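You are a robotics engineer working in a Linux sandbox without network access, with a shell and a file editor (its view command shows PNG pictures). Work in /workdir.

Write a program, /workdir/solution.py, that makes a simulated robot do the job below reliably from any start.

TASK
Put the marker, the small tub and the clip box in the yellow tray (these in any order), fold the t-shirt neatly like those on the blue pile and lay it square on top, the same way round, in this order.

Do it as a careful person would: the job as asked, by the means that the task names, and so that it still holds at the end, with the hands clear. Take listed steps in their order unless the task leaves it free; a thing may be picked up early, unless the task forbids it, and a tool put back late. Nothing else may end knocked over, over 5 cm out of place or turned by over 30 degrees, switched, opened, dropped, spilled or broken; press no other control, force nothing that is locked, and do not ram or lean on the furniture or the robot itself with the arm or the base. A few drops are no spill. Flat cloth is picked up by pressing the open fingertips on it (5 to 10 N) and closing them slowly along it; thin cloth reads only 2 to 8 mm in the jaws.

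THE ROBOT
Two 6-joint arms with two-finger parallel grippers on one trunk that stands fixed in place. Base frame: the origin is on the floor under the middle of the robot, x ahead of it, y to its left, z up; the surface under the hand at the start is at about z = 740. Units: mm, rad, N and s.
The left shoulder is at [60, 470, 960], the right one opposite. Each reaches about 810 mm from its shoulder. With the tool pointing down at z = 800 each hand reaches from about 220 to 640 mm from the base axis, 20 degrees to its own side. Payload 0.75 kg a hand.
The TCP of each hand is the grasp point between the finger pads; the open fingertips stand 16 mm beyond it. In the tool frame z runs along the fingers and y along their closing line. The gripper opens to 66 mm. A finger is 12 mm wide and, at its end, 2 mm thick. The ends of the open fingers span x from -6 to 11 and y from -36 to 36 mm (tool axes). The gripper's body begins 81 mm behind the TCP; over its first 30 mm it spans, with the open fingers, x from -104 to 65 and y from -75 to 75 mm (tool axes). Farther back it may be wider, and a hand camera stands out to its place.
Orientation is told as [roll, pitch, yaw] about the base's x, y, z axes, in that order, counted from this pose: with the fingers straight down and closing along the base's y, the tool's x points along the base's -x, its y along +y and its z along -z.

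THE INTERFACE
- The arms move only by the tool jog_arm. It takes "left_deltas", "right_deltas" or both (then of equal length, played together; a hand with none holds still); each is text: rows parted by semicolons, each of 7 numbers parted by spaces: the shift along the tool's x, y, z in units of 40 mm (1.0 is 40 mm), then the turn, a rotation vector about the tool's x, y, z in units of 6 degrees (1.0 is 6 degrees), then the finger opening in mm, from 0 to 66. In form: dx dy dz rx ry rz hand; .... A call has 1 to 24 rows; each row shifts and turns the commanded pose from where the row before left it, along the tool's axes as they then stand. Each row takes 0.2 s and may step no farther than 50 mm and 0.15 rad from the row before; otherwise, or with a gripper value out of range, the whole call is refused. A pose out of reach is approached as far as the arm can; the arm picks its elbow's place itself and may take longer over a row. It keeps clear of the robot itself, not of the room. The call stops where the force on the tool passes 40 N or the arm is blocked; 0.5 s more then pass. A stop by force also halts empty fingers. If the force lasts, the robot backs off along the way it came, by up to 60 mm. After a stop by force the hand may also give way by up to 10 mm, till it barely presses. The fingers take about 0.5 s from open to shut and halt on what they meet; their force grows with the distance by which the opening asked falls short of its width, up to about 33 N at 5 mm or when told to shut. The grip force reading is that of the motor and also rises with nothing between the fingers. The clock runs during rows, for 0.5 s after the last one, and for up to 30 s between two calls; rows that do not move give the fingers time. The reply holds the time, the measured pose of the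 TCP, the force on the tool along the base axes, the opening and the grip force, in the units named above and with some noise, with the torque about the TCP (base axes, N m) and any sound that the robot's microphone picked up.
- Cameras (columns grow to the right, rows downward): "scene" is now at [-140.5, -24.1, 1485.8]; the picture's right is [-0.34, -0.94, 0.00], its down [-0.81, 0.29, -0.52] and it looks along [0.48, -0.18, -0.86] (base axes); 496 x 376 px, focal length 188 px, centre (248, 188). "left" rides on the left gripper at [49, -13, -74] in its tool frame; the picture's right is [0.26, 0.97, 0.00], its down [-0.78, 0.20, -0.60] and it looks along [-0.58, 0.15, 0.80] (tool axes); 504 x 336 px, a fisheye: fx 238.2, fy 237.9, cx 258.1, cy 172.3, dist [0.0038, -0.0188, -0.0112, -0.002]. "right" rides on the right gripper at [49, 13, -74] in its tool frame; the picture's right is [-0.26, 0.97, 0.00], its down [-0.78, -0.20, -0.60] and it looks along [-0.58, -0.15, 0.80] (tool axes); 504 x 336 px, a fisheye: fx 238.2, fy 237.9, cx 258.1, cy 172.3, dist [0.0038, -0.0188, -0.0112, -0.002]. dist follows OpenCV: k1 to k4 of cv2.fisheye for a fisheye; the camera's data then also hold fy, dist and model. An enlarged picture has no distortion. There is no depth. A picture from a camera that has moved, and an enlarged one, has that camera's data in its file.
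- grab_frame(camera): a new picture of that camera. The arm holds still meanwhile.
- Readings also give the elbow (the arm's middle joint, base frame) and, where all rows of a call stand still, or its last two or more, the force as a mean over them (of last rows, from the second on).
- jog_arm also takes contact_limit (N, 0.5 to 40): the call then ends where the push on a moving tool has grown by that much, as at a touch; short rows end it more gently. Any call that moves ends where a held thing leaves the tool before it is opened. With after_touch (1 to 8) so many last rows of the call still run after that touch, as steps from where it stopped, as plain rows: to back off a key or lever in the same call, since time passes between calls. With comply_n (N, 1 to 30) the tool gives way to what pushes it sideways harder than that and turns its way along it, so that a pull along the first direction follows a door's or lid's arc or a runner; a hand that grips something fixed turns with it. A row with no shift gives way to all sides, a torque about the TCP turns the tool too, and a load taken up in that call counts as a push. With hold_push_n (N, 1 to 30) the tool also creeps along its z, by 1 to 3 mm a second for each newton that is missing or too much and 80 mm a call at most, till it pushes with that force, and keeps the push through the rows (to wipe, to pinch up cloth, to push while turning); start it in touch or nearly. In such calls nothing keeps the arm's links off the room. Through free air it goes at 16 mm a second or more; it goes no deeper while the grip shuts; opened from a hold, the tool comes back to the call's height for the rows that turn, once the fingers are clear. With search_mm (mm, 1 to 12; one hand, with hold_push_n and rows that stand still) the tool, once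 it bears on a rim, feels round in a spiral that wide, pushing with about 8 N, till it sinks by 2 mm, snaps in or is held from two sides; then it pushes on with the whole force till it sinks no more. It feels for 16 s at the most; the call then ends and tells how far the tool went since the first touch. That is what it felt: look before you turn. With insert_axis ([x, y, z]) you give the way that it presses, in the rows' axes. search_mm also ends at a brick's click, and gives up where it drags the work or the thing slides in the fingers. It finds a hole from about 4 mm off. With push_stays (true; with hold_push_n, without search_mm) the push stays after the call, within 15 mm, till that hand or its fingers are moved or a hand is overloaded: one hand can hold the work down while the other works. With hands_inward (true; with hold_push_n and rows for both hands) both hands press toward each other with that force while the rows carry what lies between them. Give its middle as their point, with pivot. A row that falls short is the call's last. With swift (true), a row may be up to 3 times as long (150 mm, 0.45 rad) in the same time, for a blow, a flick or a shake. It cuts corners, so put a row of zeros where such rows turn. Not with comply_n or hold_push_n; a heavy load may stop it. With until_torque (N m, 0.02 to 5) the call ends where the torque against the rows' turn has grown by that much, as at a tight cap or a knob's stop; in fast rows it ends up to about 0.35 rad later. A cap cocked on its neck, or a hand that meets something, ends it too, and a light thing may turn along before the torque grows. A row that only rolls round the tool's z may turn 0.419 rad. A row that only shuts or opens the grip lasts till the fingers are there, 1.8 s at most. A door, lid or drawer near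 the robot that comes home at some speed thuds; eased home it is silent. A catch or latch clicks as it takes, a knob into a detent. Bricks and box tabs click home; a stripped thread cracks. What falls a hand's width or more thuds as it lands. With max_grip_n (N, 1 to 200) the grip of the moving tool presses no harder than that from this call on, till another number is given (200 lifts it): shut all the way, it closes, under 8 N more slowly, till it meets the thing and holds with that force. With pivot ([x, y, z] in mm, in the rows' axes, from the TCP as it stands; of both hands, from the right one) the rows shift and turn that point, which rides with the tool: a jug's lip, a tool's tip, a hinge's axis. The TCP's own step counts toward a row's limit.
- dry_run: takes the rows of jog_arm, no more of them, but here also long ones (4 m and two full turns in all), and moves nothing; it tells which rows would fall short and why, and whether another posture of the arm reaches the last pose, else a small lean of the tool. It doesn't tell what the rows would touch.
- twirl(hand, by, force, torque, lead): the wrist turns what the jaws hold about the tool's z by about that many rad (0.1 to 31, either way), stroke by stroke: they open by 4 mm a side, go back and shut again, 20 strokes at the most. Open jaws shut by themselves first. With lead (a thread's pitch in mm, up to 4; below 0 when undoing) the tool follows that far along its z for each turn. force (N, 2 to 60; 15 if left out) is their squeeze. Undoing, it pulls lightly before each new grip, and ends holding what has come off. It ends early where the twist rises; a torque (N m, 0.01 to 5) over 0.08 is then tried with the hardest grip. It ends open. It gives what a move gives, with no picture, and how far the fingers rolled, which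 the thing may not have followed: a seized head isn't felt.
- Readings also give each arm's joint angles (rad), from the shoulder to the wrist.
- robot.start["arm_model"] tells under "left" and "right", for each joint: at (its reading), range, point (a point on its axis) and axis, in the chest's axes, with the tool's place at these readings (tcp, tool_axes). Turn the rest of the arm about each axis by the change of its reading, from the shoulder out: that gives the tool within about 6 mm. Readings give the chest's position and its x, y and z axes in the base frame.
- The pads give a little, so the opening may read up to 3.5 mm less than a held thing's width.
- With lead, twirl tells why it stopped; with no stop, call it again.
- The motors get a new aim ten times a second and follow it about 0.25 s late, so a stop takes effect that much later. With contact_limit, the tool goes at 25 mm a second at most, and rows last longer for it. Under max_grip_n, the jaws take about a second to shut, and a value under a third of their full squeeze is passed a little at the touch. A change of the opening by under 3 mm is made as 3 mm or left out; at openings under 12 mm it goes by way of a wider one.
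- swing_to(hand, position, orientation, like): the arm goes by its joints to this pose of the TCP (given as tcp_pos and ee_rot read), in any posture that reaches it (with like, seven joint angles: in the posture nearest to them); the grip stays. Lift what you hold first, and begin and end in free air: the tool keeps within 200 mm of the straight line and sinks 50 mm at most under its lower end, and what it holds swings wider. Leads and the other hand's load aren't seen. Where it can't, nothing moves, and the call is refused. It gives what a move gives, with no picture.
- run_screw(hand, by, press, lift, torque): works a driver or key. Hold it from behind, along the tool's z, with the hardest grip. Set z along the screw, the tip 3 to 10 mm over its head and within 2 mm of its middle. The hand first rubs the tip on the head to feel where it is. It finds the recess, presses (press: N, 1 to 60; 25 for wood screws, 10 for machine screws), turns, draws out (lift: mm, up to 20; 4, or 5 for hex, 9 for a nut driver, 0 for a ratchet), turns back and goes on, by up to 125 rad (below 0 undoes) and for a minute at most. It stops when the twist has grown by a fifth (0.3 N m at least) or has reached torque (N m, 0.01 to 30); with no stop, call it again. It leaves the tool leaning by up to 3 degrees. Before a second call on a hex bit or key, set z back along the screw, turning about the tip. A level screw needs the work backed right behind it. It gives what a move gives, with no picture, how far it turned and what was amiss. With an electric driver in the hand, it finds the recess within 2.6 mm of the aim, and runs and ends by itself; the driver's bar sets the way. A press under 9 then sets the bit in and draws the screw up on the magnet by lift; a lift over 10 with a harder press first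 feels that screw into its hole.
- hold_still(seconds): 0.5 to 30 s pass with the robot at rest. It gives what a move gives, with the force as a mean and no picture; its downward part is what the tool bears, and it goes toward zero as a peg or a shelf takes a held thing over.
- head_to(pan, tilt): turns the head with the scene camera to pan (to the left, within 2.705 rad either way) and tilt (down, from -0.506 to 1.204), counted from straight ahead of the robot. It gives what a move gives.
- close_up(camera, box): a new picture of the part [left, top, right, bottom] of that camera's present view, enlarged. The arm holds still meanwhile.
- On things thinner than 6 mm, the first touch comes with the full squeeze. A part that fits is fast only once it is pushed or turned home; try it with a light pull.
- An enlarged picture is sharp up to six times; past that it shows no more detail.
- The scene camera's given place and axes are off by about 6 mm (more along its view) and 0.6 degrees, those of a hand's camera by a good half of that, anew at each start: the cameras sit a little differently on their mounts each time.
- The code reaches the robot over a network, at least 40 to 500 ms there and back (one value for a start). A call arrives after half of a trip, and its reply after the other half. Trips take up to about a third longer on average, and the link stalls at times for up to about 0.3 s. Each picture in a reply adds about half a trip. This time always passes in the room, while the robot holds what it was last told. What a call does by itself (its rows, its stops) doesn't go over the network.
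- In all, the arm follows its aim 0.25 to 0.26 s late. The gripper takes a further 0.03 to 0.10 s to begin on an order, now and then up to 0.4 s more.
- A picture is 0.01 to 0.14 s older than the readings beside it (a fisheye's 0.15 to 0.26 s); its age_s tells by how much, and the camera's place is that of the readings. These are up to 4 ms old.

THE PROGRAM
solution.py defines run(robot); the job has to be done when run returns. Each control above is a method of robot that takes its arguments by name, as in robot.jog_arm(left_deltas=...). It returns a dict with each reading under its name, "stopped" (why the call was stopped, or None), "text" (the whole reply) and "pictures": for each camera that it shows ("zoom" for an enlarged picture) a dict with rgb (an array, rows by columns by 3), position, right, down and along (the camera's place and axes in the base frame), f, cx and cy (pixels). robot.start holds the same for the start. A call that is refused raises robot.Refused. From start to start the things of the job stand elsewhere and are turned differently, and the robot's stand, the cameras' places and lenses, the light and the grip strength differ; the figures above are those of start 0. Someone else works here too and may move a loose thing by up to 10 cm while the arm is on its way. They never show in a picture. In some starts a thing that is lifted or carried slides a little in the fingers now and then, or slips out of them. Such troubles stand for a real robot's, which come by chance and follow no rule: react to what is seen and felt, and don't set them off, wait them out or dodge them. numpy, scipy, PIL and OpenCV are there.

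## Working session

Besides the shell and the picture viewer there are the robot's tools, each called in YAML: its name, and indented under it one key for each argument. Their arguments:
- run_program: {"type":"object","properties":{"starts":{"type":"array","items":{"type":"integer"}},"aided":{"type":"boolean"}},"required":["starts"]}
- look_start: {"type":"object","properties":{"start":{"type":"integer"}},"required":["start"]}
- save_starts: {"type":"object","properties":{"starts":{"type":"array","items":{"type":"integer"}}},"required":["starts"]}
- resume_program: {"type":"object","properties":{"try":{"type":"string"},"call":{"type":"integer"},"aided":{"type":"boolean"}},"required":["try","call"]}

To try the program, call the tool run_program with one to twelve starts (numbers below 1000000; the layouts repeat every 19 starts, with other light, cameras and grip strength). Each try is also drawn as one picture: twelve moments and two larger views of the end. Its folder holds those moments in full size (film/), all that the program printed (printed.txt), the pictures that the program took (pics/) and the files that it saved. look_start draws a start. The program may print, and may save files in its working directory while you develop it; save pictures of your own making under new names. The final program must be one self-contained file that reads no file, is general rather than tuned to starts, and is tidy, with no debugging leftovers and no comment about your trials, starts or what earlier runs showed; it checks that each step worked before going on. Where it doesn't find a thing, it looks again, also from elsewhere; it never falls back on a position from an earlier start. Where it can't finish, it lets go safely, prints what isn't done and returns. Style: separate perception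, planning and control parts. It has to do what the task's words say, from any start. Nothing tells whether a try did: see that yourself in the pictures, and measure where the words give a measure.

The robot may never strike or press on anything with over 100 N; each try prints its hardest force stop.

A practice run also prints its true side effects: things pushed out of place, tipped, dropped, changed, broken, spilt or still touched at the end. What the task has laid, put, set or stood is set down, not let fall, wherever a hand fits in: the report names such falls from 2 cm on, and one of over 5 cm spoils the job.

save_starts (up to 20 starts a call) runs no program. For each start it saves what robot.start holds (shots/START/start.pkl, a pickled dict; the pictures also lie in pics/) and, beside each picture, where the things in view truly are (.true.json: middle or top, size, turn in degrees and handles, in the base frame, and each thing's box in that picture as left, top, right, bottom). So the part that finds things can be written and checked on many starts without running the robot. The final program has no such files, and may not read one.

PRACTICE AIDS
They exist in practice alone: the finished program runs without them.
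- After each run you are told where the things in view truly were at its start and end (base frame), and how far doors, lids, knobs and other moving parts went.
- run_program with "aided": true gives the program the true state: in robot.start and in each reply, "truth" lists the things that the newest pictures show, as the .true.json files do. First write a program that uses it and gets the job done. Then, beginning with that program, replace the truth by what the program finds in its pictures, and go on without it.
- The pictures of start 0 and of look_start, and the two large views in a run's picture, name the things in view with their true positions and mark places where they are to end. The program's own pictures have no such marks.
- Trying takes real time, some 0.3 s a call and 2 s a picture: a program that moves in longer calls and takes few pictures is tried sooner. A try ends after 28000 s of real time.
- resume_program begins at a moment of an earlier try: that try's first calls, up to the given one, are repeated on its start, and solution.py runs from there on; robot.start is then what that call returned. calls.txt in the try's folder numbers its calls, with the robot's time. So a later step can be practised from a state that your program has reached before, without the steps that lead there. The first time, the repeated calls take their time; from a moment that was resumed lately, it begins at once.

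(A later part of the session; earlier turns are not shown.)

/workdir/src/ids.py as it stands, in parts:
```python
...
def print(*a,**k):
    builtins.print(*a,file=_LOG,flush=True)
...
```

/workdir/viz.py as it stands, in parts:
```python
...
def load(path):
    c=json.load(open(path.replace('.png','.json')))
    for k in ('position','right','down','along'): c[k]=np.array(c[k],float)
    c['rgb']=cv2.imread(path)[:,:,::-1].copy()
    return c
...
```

View /workdir/start0/pics/000_scene.png

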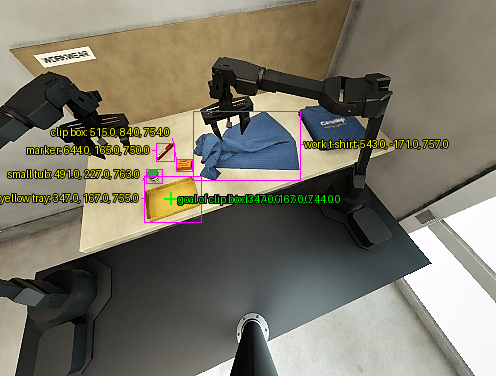

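```bash
cd /workdir; python3 ms.py 01[78] B1,shang,half,cross 4 tmp/a.png; python3 ms.py 01[78] _hang,rev,laid,final 4 tmp/b.png; ls runs/017_start10/m*hang*; cat runs/017_start10/log.txt | cut -c1-250
```

```text
runs/017_start10/m02_shang.png
runs/017_start10/m07_hang.png
  #1 t=162.1 r=275 n=1 {'swift': True} L[333. 483. 974.] e[-7.  3. -6.] a[-0.  1.  0.] F[ 1. -0. -3.] w40.0 R[ 335. -481.  978.] e[-5. -1. -2.] a[ 0.  1. -0.] F[ 1.  0. -3.] w39.6 
## B1 call 7 t 165.7 {'centre': [526.0, -68.0, 740.0], 'corners': [[243.0, 123.0, 740.0], [378.0, -442.0, 748.0], [767.0, -353.0, 753.0], [797.0, 173.0, 744.0]], 'top_z': 775.0, 'own_corners': [[376.0, -421.0, 763.0], [739.0, -323.0, 747.0], [788.0, 
VARIANT 190 0
FIND [442.6 241.4] 102.9 0.99
tilts {'left': (array([11.6, -1.9]), np.float64(0.0)), 'right': (array([15. , 10.4]), np.float64(0.0))}
  #8 t=170.1 r=283 n=7 {'swift': True} L[643. 221. 867.] e[ 1. -1. -3.] a[ 0.  1. -0.] F[-7.  3. -0.] w55.9 R[269. 132. 869.] e[-3. -5. -1.] a[-1.  1. -0.] F[ -2. -10.  -1.] w55.9 
  #9 t=171.6 r=284 n=3 {} L[639. 223. 766.] e[-3.  2. -2.] a[ 0.  1. -0.] F[-5.  3.  2.] w55.9 R[268. 132. 770.] e[-3. -4.  2.] a[-1.  0.  0.] F[0. 2. 2.] w55.9 
  #10 t=172.7 r=285 n=1 {} L[642. 222. 765.] e[-0.  1. -3.] a[ 0.  0. -0.] F[ 3. -1.  0.] w55.9 R[271. 136. 764.] e[-1. -1. -4.] a[-1.  0. -0.] F[ -3. -10.   1.] w55.9 
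  #11 t=173.8 r=287 n=1 {} L[641. 222. 763.] e[-1.  1. -5.] a[0. 0. 0.] F[-3.  1.  1.] w55.9 R[272. 133. 755.] e[  0.  -3. -13.] a[-1.  0.  0.] F[ 1.  8. -1.] w55.9 
  #12 t=175.1 r=292 n=2 {} L[643. 221. 749.] e[ 1. -0.  7.] a[-0. -0.  0.] F[ 2. -0.  1.] w55.9 R[274. 138. 749.] e[2. 1. 7.] a[ 0. -0.  0.] F[ -3. -10.   6.] w55.9 
  #13 t=176.6 r=303 n=3 {'hold_push_n': 10, 'insert_axis': [0.25881904497290276, -2.849956103088e-18, 0.9659258258053274]} L[645. 220. 744.] e[ 3. -1.  2.] a[-1. -1.  0.] F[ 2. -1.  8.] w55.9 R[275. 142. 749.] e[4. 5. 7.] a[ 1. -1.  0.] F[-2. -4.  9.
  #14 t=182.7 r=366 n=2 {'hold_push_n': 10, 'insert_axis': [0.25881904497290276, -2.849956103088e-18, 0.9659258258053274]} L[645. 216. 744.] e[-0. -4.  0.] a[-1. -1.  0.] F[-7.  2. 12.] w3.0 R[281. 144. 749.] e[5. 2. 0.] a[ 1. -1.  0.] F[-0. -3. 12.]
  #15 t=184.5 r=381 n=4 {} L[635. 222. 762.] e[-10.   6. -36.] a[1. 2. 0.] F[ 4. -3. -3.] w3.0 R[277. 132. 771.] e[ -4. -11. -33.] a[-2.  0. -0.] F[ 4. 10. -2.] w3.3 
PINCH [('left', 3.0, 32.6), ('right', 3.3, 10.0)]
  #18 t=192.4 r=429 n=24 {} L[ 296.  420. 1437.] e[  6.  -2. -10.] a[-0.  0.  0.] F[ 0. -2.  6.] w3.0 R[ 293.   51. 1440.] e[ 3.  3. -7.] a[-0.  0. -0.] F[-1. -3. -4.] w3.3 
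  #19 t=193.9 r=436 n=3 {} L[ 296.  420. 1437.] e[  6.  -2. -10.] a[-0.  0.  0.] F[ 1. -2.  6.] w3.0 R[ 293.   52. 1442.] e[ 3.  4. -5.] a[-0. -0. -0.] F[-1. -4. -4.] w3.3 
## shang call 20 t 193.9 {'centre': [303.0, 241.0, 1180.0], 'corners': [[283.0, 492.0, 1236.0], [325.0, -1.0, 1240.0], [371.0, 0.0, 1224.0], [298.0, 496.0, 1225.0]], 'top_z': 1452.0, 'own_corners': [[343.0, 93.0, 828.0], [353.0, 367.0, 837.0], [263.0
  #21 t=199.5 r=463 n=19 {} L[ 640.  429. 1016.] e[-7. -3. -4.] a[-1.  0.  0.] F[-6.  0. -2.] w3.0 R[ 645.   59. 1018.] e[-2.  1. -2.] a[ 0.  1. -0.] F[-0.  0.  2.] w3.3 
## half call 22 t 199.5 {'centre': [580.0, 243.0, 835.0], 'corners': [[321.0, 422.0, 745.0], [318.0, 69.0, 747.0], [697.0, -17.0, 831.0], [651.0, 496.0, 799.0]], 'top_z': 1035.0, 'own_corners': [[364.0, 88.0, 741.0], [376.0, 400.0, 741.0], [603.0, 45
HEM [[-160, 61], [-140, 58], [-120, 53], [-100, 52], [-80, 50], [-60, 48], [-40, 47], [-20, 45], [0, 44], [20, 44], [40, 42], [60, 42], [80, 42], [100, 43], [120, 45], [140, 50], [160, 55], [180, 80]]
hem 50.0
  #23 t=204.7 r=496 n=18 {} L[336. 432. 752.] e[-6. -0. -0.] a[-0. -1.  1.] F[-4. -0.  2.] w2.6 R[336.  55. 751.] e[-6. -3. -1.] a[ 0. -0.  0.] F[-3. -4.  3.] w3.0 
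  #24 t=206.1 r=505 n=2 {} L[336. 432. 751.] e[-6. -0. -1.] a[-0. -1.  1.] F[-3.  0.  2.] w24.8 R[338.  55. 751.] e[-4. -3. -1.] a[ 0. -0.  0.] F[-4. -7.  6.] w25.2 
  #25 t=208.0 r=515 n=5 {} L[346. 427. 901.] e[  0.   0. -11.] a[-0.  0.  1.] F[ 4. -1. -1.] w24.8 R[311.  52. 879.] e[ -1.  -6. -25.] a[-2.  0. -0.] F[-0. -0. -3.] w25.2 
  #26 t=210.0 r=516 n=5 {'swift': True} L[338. 480. 976.] e[-2. -0. -4.] a[-1. -1.  1.] F[-4.  1. -2.] w24.8 R[ 336. -473.  972.] e[-4.  7. -8.] a[1. 1. 1.] F[ 1. -2. -3.] w25.2 
## cross call 27 t 210.0 {'centre': [462.0, 243.0, 750.0], 'corners': [[331.0, 444.0, 754.0], [339.0, 16.0, 750.0], [601.0, -4.0, 749.0], [622.0, 464.0, 758.0]], 'top_z': 782.0, 'own_corners': [[362.0, 91.0, 741.0], [378.0, 396.0, 742.0], [472.0, 467
FOLD [[100, 346], [120, 344], [140, 342], [160, 339], [180, 339]]
tilts {'right': (array([-6.1, 16.7]), np.float64(0.0)), 'left': (array([18.8,  0. ]), np.float64(0.0))}
  #28 t=213.2 r=520 n=8 {'swift': True} R[332.  96. 865.] e[ 4. -9. -5.] a[-0. -0.  0.] F[-4. -6. -1.] w62.2 L[589. 104. 870.] e[-3. -1. -0.] a[-0. -0.  1.] F[-7.  8. -1.] w61.8 
  #29 t=214.7 r=521 n=3 {} R[330.  99. 769.] e[ 2. -6.  1.] a[ 0. -0. -0.] F[1. 3. 2.] w62.2 L[589. 103. 770.] e[-3. -2.  2.] a[-0. -0.  0.] F[ 1. -1.  1.] w61.8 
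  #30 t=215.8 r=525 n=1 {} R[328. 105. 764.] e[-0. -0. -4.] a[ 0. -0.  0.] F[ -4. -10.   1.] w62.2 L[591. 107. 764.] e[-1.  2. -4.] a[ 0.  0. -0.] F[-6.  5.  1.] w61.8 
  #31 t=216.9 r=527 n=1 {} R[328. 105. 764.] e[-0. -0. -4.] a[-0.  0. -0.] F[ 2.  3. -1.] w62.2 L[593. 105. 766.] e[ 1.  0. -2.] a[ 0. -0. -0.] F[-7.  6.  1.] w61.8 
  #32 t=218.3 r=531 n=2 {} R[327. 106. 748.] e[-1.  1.  6.] a[ 0. -0. -0.] F[-5. -8.  4.] w61.8 L[593. 105. 747.] e[ 1. -0.  5.] a[-0. -0.  0.] F[ 2. -0.  2.] w61.8 
  #33 t=219.8 r=540 n=3 {'hold_push_n': 10, 'insert_axis': [-0.3131638063271617, 1.40364201969408e-17, 0.9496991257270093]} R[329. 109. 748.] e[1. 4. 6.] a[ 1. -0. -0.] F[-3. -6.  8.] w61.8 L[595. 104. 745.] e[ 3. -1.  3.] a[-0. -1. -0.] F[-5.  2.  9
  #34 t=225.8 r=598 n=2 {'hold_push_n': 10, 'insert_axis': [-0.3131638063271617, 1.40364201969408e-17, 0.9496991257270093]} R[334. 112. 747.] e[ 5.  3. -0.] a[ 1. -1. -1.] F[ 1. -1. 12.] w5.2 L[598. 104. 744.] e[ 3.  0. -0.] a[-1. -2. -0.] F[ 3. -4. 
  #35 t=227.5 r=618 n=4 {} R[328. 100. 767.] e[ -6. -12. -35.] a[-2.  1. -0.] F[ 8. 10. -2.] w5.2 L[588. 111. 767.] e[-10.   7. -33.] a[1. 2. 0.] F[ 8. -7. -3.] w5.9 
PINCH [('right', 5.2, 20.6), ('left', 5.9, 15.3)]
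  #38 t=235.1 r=677 n=22 {} L[ 415.  157. 1283.] e[ 11.  -7. -17.] a[ 1.  1. -0.] F[ 5. -6.  7.] w5.9 R[ 502.  -74. 1281.] e[  7.  10. -19.] a[-1.  2. -0.] F[5. 7. 6.] w4.4 
  #39 t=238.1 r=698 n=9 {} L[ 324.   -3. 1305.] e[ 8.  0. -5.] a[ 1. -1.  1.] F[-0.  6. -8.] w5.9 R[ 572.  -43. 1309.] e[-4.  6. -1.] a[1. 1. 0.] F[-5. -1. -1.] w4.4 
  #40 t=239.6 r=706 n=3 {} L[ 324.   -3. 1306.] e[ 8. -0. -4.] a[ 1. -1.  1.] F[ 1.  3. -3.] w5.9 R[ 573.  -43. 1309.] e[-3.  6. -1.] a[1. 1. 0.] F[-4. -1. -1.] w4.4 
## hang call 41 t 239.6 {'centre': [453.0, -27.0, 1146.0], 'corners': [[301.0, -56.0, 981.0], [633.0, -99.0, 1110.0], [601.0, -40.0, 1220.0], [325.0, 27.0, 1227.0]], 'top_z': 1335.0, 'own_corners': [[594.0, -52.0, 1305.0], [564.0, -22.0, 929.0], [479
  #42 t=244.0 r=743 n=14 {} L[ 274. -269.  994.] e[ 6.  5. -8.] a[ 1. -1.  1.] F[0. 8. 0.] w5.9 R[ 529. -318.  985.] e[  1.   2. -17.] a[-0.  3.  0.] F[7. 3. 2.] w4.1 
## rev call 43 t 244.0 {'centre': [408.0, -275.0, 857.0], 'corners': [[235.0, -269.0, 814.0], [257.0, -297.0, 922.0], [598.0, -362.0, 808.0], [476.0, -88.0, 742.0]], 'top_z': 1021.0, 'own_corners': [[554.0, -327.0, 974.0], [538.0, -188.0, 746.0], [49
  #44 t=248.6 r=783 n=16 {} L[320.  26. 754.] e[-1.  1. -8.] a[ 0. -1.  0.] F[ 4. -6.  5.] w5.2 R[575. -22. 759.] e[-6. -0. -3.] a[-0.  1. -0.] F[-6. -4.  3.] w4.1 
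## laid call 45 t 248.6 {'centre': [439.0, -110.0, 752.0], 'corners': [[269.0, -209.0, 769.0], [580.0, -288.0, 755.0], [636.0, -57.0, 742.0], [307.0, 42.0, 750.0]], 'top_z': 797.0, 'own_corners': [[606.0, -22.0, 747.0], [545.0, -169.0, 742.0], [492.0
  #46 t=250.7 r=800 n=2 {} L[319.  29. 751.] e[ -2.   5. -11.] a[ 1. -0.  0.] F[ 2. -3.  0.] w45.1 R[578. -20. 760.] e[-3.  1. -2.] a[ 0.  0. -0.] F[-7. -6.  2.] w45.1 
  #47 t=252.1 r=810 n=3 {'swift': True} L[319.  29. 862.] e[ -2.   5. -30.] a[2. 1. 0.] F[-0. -0. -3.] w45.1 R[565. -33. 862.] e[ -2.   0. -30.] a[-1.  2. -0.] F[ 7.  7. -0.] w45.1 
  #48 t=254.4 r=813 n=6 {'swift': True} L[343. 474. 968.] e[  3.  -6. -12.] a[-1.  1.  0.] F[ 1.  1. -3.] w45.1 R[ 341. -483.  974.] e[ 1. -3. -6.] a[1. 1. 0.] F[ 5. -1. -1.] w45.1 
## final call 49 t 254.4 {'centre': [437.0, -111.0, 752.0], 'corners': [[279.0, -224.0, 775.0], [580.0, -288.0, 754.0], [601.0, 17.0, 742.0], [308.0, 43.0, 760.0]], 'top_z': 790.0, 'own_corners': [[603.0, -9.0, 745.0], [544.0, -168.0, 742.0], [491.0,
```

View /workdir/tmp/a.png

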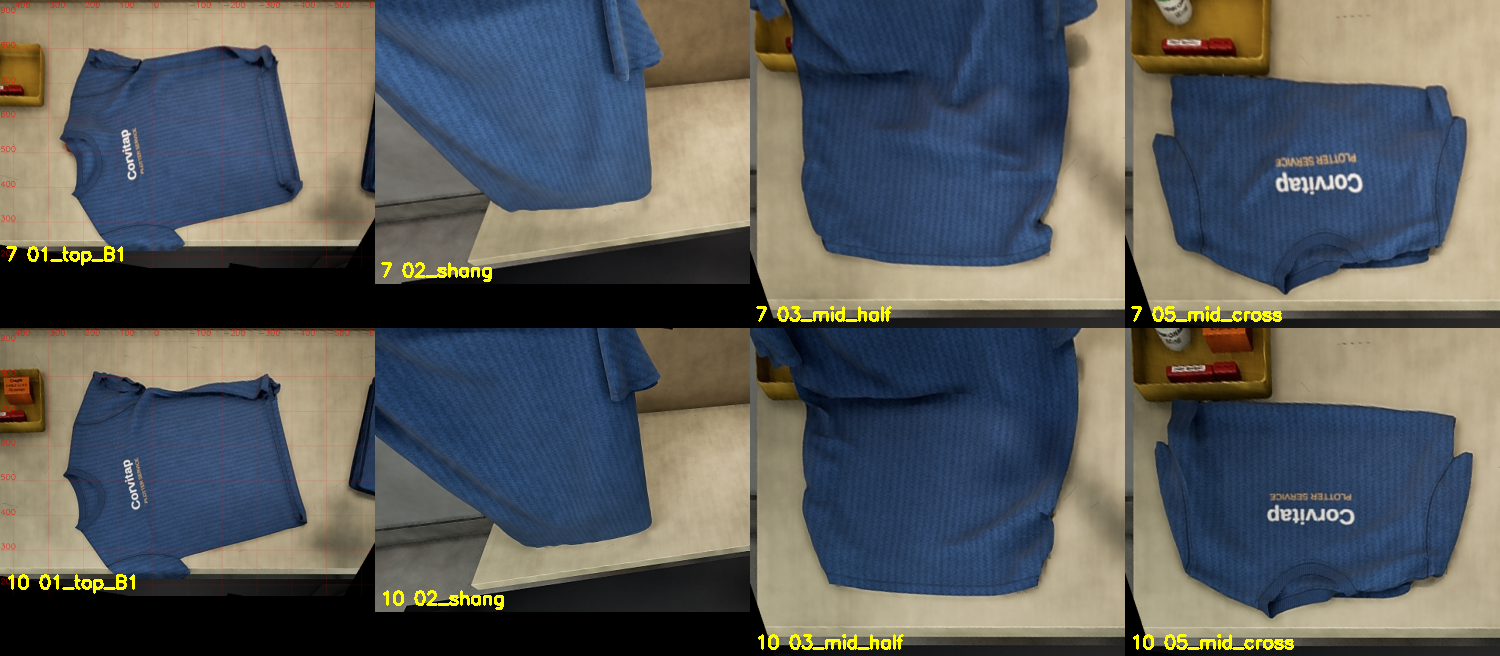

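View /workdir/tmp/b.png

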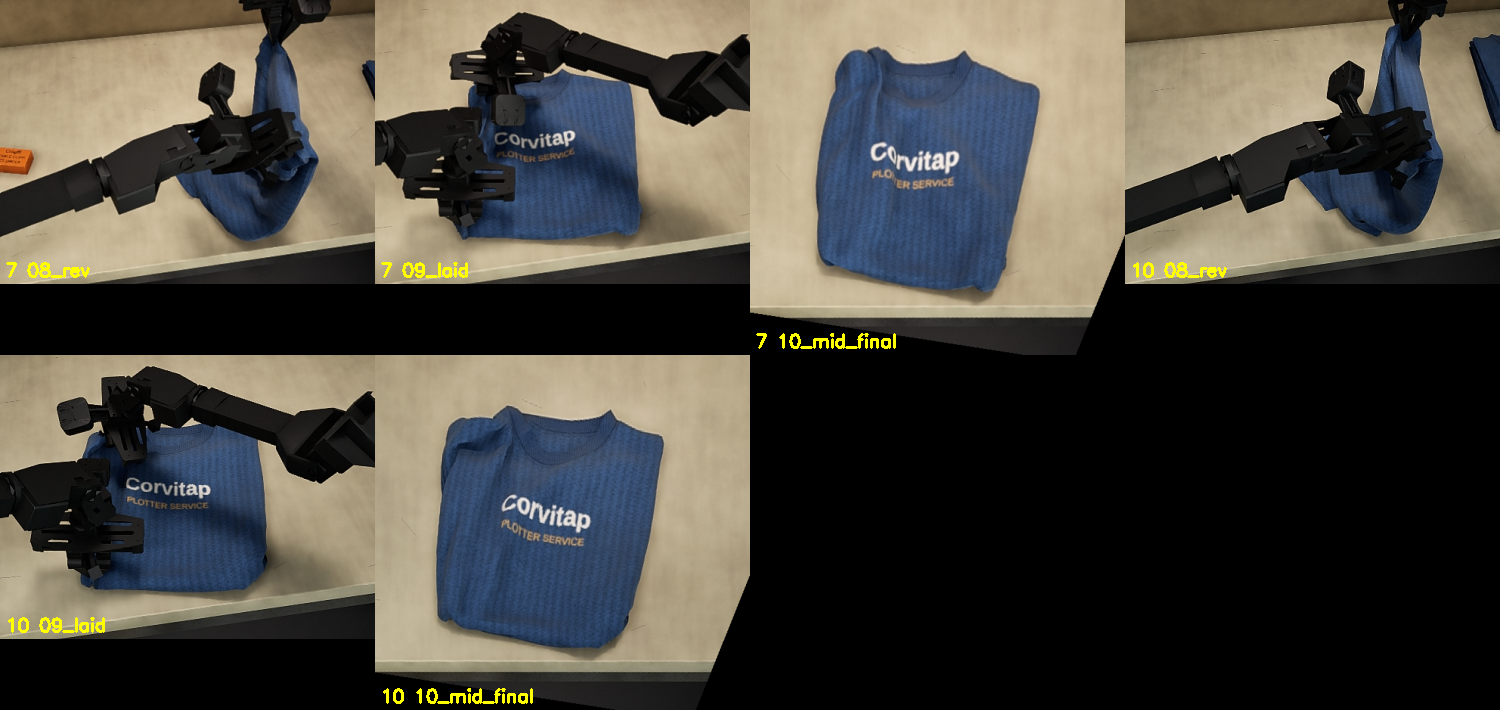

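```bash
cd /workdir; for r in 008 009 010 011 012 013 014 015; do d=$(ls -d runs/${r}_* | head -1); echo $d $(ls $d | grep '^m' | sed 's/^m[0-9]*_//' | tr '\n' ' '); done; for d in runs/014*; do echo $d $(stat -c %y $d/log.txt | cut -c12-19) $(grep -o 't=[0-9.]* r=[0-9]*' $d/log.txt | tail -1); done; which gcc cc g++ clang tcc; python3 ms.py 014 far,near,parked,onpile 4 tmp/a.png 0,2,6,9
```

```text
runs/008_start0
runs/009_start0
runs/010_start0 cal.pkl plate.pkl plate.pkl top_start.png hang.png top_B1.png
runs/011_start0 cal.pkl hang.png top_B1.png
runs/012_start0 cal.pkl top_pulled.png top_B1.png
runs/013_start0 cal.pkl top_B1.png top_far.png lift.png top_near.png hang.png top_packet.png packet.png
runs/014_start0 cal.pkl zoom_pile.pkl zoom_pile.pkl top_B1.png top_far.png top_near.png parkhang.png parkhalf.png parklaid.png mid_parked.png zoom_parked.pkl zoom_pile.pkl top_both.png finalhang.png finalhalf.png finallaid.png mid_onpile.png zoom_onpile.pkl zoom_pile.pkl mid_push1.png zoom_push1.pkl zoom_pile.pkl end.png
runs/015_start0 cal.pkl top_B1.png shang.png mid_half.png zoom_half.pkl mid_cross.png zoom_cross.pkl
runs/014_start0 02:37:57 t=364.6 r=2596
runs/014_start10 02:51:57 t=453.8 r=3499
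runs/014_start11 02:44:55 t=429.2 r=3072
runs/014_start12 02:48:41 t=474.7 r=3301
runs/014_start13 02:45:07 t=419.6 r=3030
runs/014_start16 02:50:01 t=436.3 r=3332
runs/014_start2 02:44:28 t=386.4 r=2993
runs/014_start3 02:42:10 t=372.1 r=2904
runs/014_start4 02:52:19 t=517.7 r=3458
runs/014_start6 02:43:01 t=378.0 r=2958
runs/014_start7 02:41:19 t=360.5 r=2854
runs/014_start9 02:38:09 t=359.3 r=2608which: no gcc in (/usr/local/sbin:/usr/local/bin:/usr/sbin:/usr/bin:/sbin:/bin)
which: no cc in (/usr/local/sbin:/usr/local/bin:/usr/sbin:/usr/bin:/sbin:/bin)
which: no g++ in (/usr/local/sbin:/usr/local/bin:/usr/sbin:/usr/bin:/sbin:/bin)
which: no clang in (/usr/local/sbin:/usr/local/bin:/usr/sbin:/usr/bin:/sbin:/bin)
which: no tcc in (/usr/local/sbin:/usr/local/bin:/usr/sbin:/usr/bin:/sbin:/bin)
```

View /workdir/tmp/a.png

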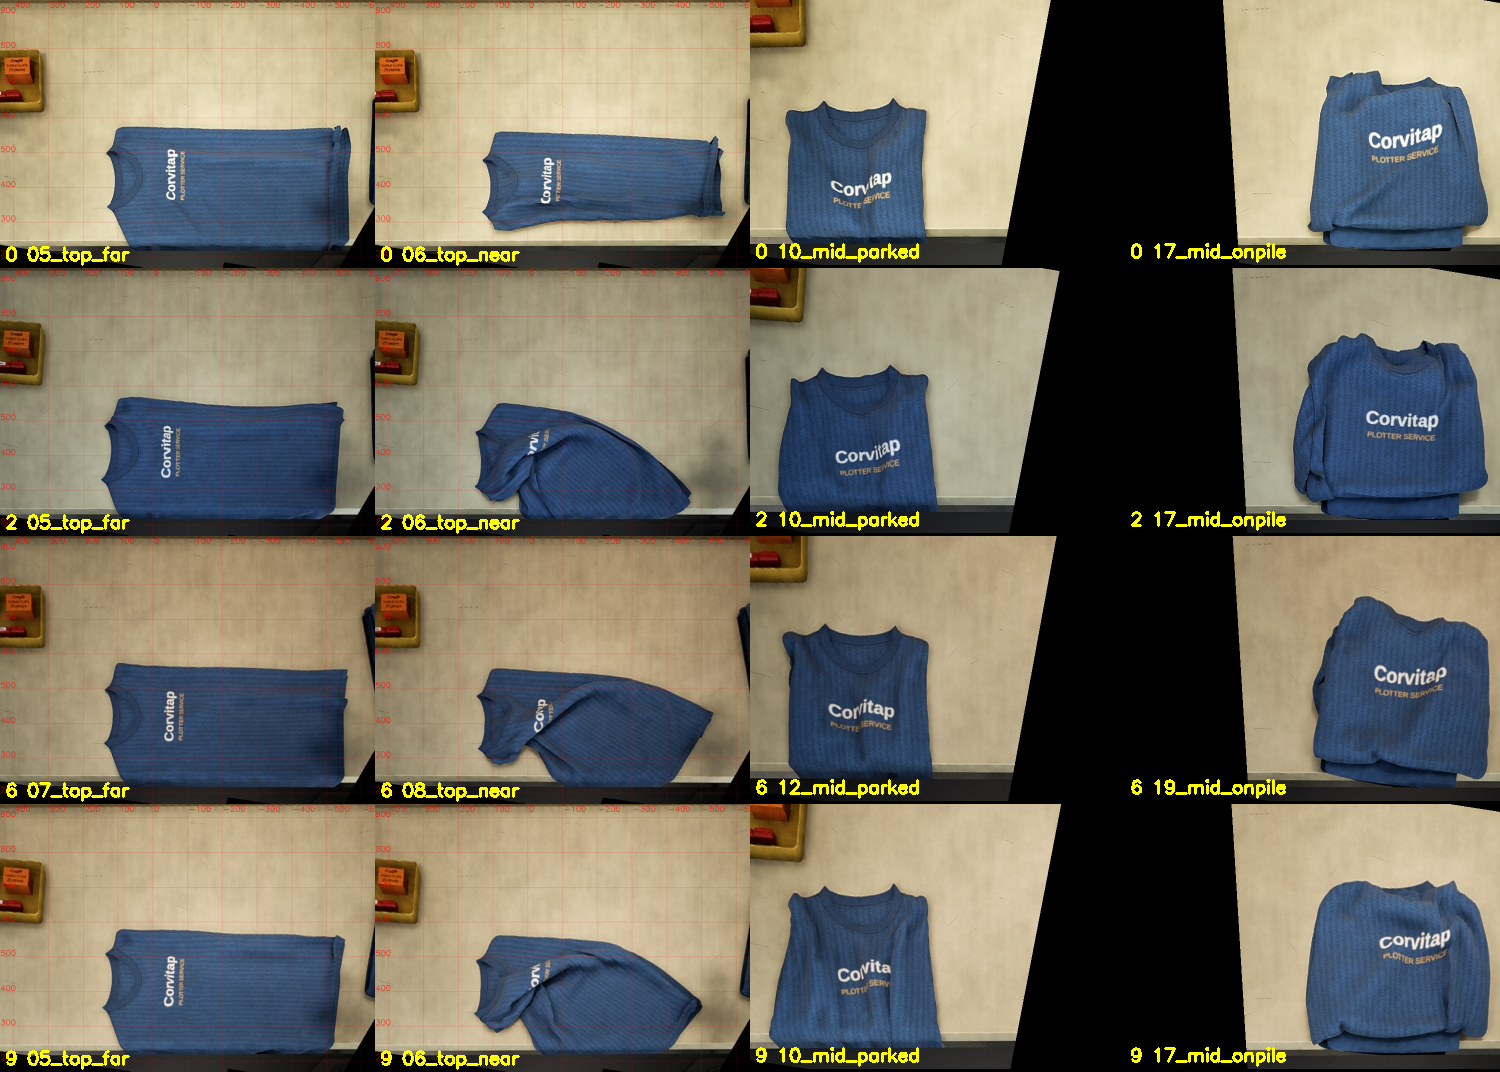

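```bash
cd /workdir; python3 - <<'E'
import pickle
s=pickle.load(open('shots/0/start.pkl','rb'))
for j in s['arm_model']['left']['joints'] if 'joints' in s['arm_model']['left'] else s['arm_model']['left']: print(j)
E
cat fake.py; grep -h PILE runs/014_start{0,2,3,4,6}/log.txt | cut -c1-200; python3 pz.py 014 pile 6 >/dev/null 2>&1; cat pz.py
```

```text
at
range
point
axis
slides
tcp
tool_axes
Cloth.__init__=lambda *a,**k:None
_F=[((428,250),105)]*5
Cloth.find=lambda s,e,angles,**k:(Frame(*_F.pop(0)),1.)
pile_frame=lambda b,w:Frame(w,0)
edge_along=lambda *a:np.zeros((0,2))
PILE [([508.0, -749.0, 769.0], -95.0), ([525.0, -752.0, 749.0], -97.0)]
PILE [([508.0, -771.0, 769.0], -90.0), ([525.0, -766.0, 749.0], -93.0)]
PILE []
PILE [([392.0, -123.0, 769.0], -90.0), ([410.0, -120.0, 749.0], -93.0)]
PILE [([392.0, -123.0, 769.0], -90.0), ([410.0, -120.0, 749.0], -93.0)]
PILE [([437.0, -277.0, 769.0], -83.0), ([452.0, -265.0, 749.0], -86.0)]
PILE [([521.0, -746.0, 769.0], -79.0), ([536.0, -733.0, 749.0], -82.0)]
PILE [([550.0, -740.0, 769.0], -91.0), ([567.0, -739.0, 749.0], -94.0)]
PILE [([550.0, -774.0, 769.0], -86.0), ([565.0, -765.0, 749.0], -89.0)]
PILE []
PILE [([390.0, -119.0, 769.0], -91.0), ([407.0, -116.0, 749.0], -93.0)]
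PILE [([390.0, -120.0, 769.0], -91.0), ([407.0, -117.0, 749.0], -93.0)]
PILE [([426.0, -285.0, 769.0], -88.0), ([443.0, -276.0, 749.0], -91.0)]
PILE [([559.0, -752.0, 769.0], -85.0), ([573.0, -737.0, 749.0], -87.0)]
PILE [([594.0, -725.0, 769.0], -80.0), ([608.0, -709.0, 749.0], -83.0)]
PILE [([590.0, -758.0, 769.0], -77.0), ([602.0, -745.0, 749.0], -80.0)]
PILE [([592.0, -762.0, 769.0], -77.0), ([605.0, -748.0, 749.0], -80.0)]
PILE [([597.0, -767.0, 769.0], -77.0), ([609.0, -753.0, 749.0], -80.0)]
PILE []
PILE [([391.0, -121.0, 769.0], -92.0), ([408.0, -125.0, 749.0], -94.0)]
PILE [([391.0, -121.0, 769.0], -92.0), ([408.0, -125.0, 749.0], -94.0)]
PILE [([427.0, -270.0, 769.0], -86.0), ([442.0, -262.0, 749.0], -88.0)]
PILE [([592.0, -727.0, 769.0], -83.0), ([605.0, -714.0, 749.0], -85.0)]
PILE [([556.0, -735.0, 769.0], -82.0), ([570.0, -721.0, 749.0], -84.0)]
PILE [([548.0, -762.0, 769.0], -79.0), ([561.0, -748.0, 749.0], -81.0)]
PILE [([550.0, -771.0, 769.0], -78.0), ([563.0, -757.0, 749.0], -80.0)]
PILE [([550.0, -772.0, 769.0], -78.0), ([563.0, -758.0, 749.0], -80.0)]
PILE []
PILE [([388.0, -160.0, 766.0], -112.0), ([401.0, -161.0, 749.0], -114.0)]
PILE []
PILE [([398.0, -127.0, 769.0], -111.0), ([411.0, -128.0, 749.0], -114.0)]
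PILE []
PILE [([397.0, -128.0, 769.0], -110.0), ([410.0, -129.0, 749.0], -113.0)]
PILE []
PILE []
PILE [([418.0, -272.0, 769.0], -100.0), ([434.0, -278.0, 749.0], -102.0)]
PILE [([557.0, -734.0, 769.0], -97.0), ([573.0, -739.0, 749.0], -99.0)]
PILE [([595.0, -760.0, 769.0], -77.0), ([607.0, -748.0, 749.0], -80.0)]
PILE [([595.0, -762.0, 769.0], -77.0), ([608.0, -749.0, 749.0], -80.0)]
PILE [([599.0, -765.0, 769.0], -77.0), ([612.0, -752.0, 749.0], -80.0)]
PILE [([600.0, -766.0, 769.0], -78.0), ([612.0, -753.0, 749.0], -80.0)]
PILE []
PILE [([393.0, -130.0, 769.0], -96.0), ([409.0, -133.0, 749.0], -99.0)]
PILE [([393.0, -130.0, 769.0], -96.0), ([409.0, -133.0, 749.0], -99.0)]
PILE [([418.0, -286.0, 769.0], -93.0), ([434.0, -286.0, 749.0], -95.0)]
PILE [([560.0, -748.0, 769.0], -98.0), ([573.0, -754.0, 749.0], -98.0)]
import sys,glob,pickle,cv2,re,numpy as np
from viz import sheet
# pz.py RUN pat cols [starts] : raw zoom pictures from pkl
ds=sorted(glob.glob(f'runs/{sys.argv[1]}*'),key=lambda d:int(re.findall(r'start(\d+)',d)[0])); cols=int(sys.argv[3]); ims=[];lab=[]
if len(sys.argv)>4: ds=[d for d in ds if re.findall(r'start(\d+)',d)[0] in sys.argv[4].split(',')]
for d in ds:
    for f in sorted(f for p in sys.argv[2].split(',') for f in glob.glob(f'{d}/m??_*{p}*.pkl')):
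        im=pickle.load(open(f,'rb'))['cam']['rgb'][:,:,::-1]; s=1500/cols/im.shape[1]
        ims.append(cv2.resize(im,None,fx=s,fy=s,interpolation=cv2.INTER_CUBIC)); lab.append(re.findall(r'start(\d+)',d)[0]+' '+f.split('/')[-1][1:-4])
cv2.imwrite('tmp/a.png',sheet(ims,cols,lab))
```

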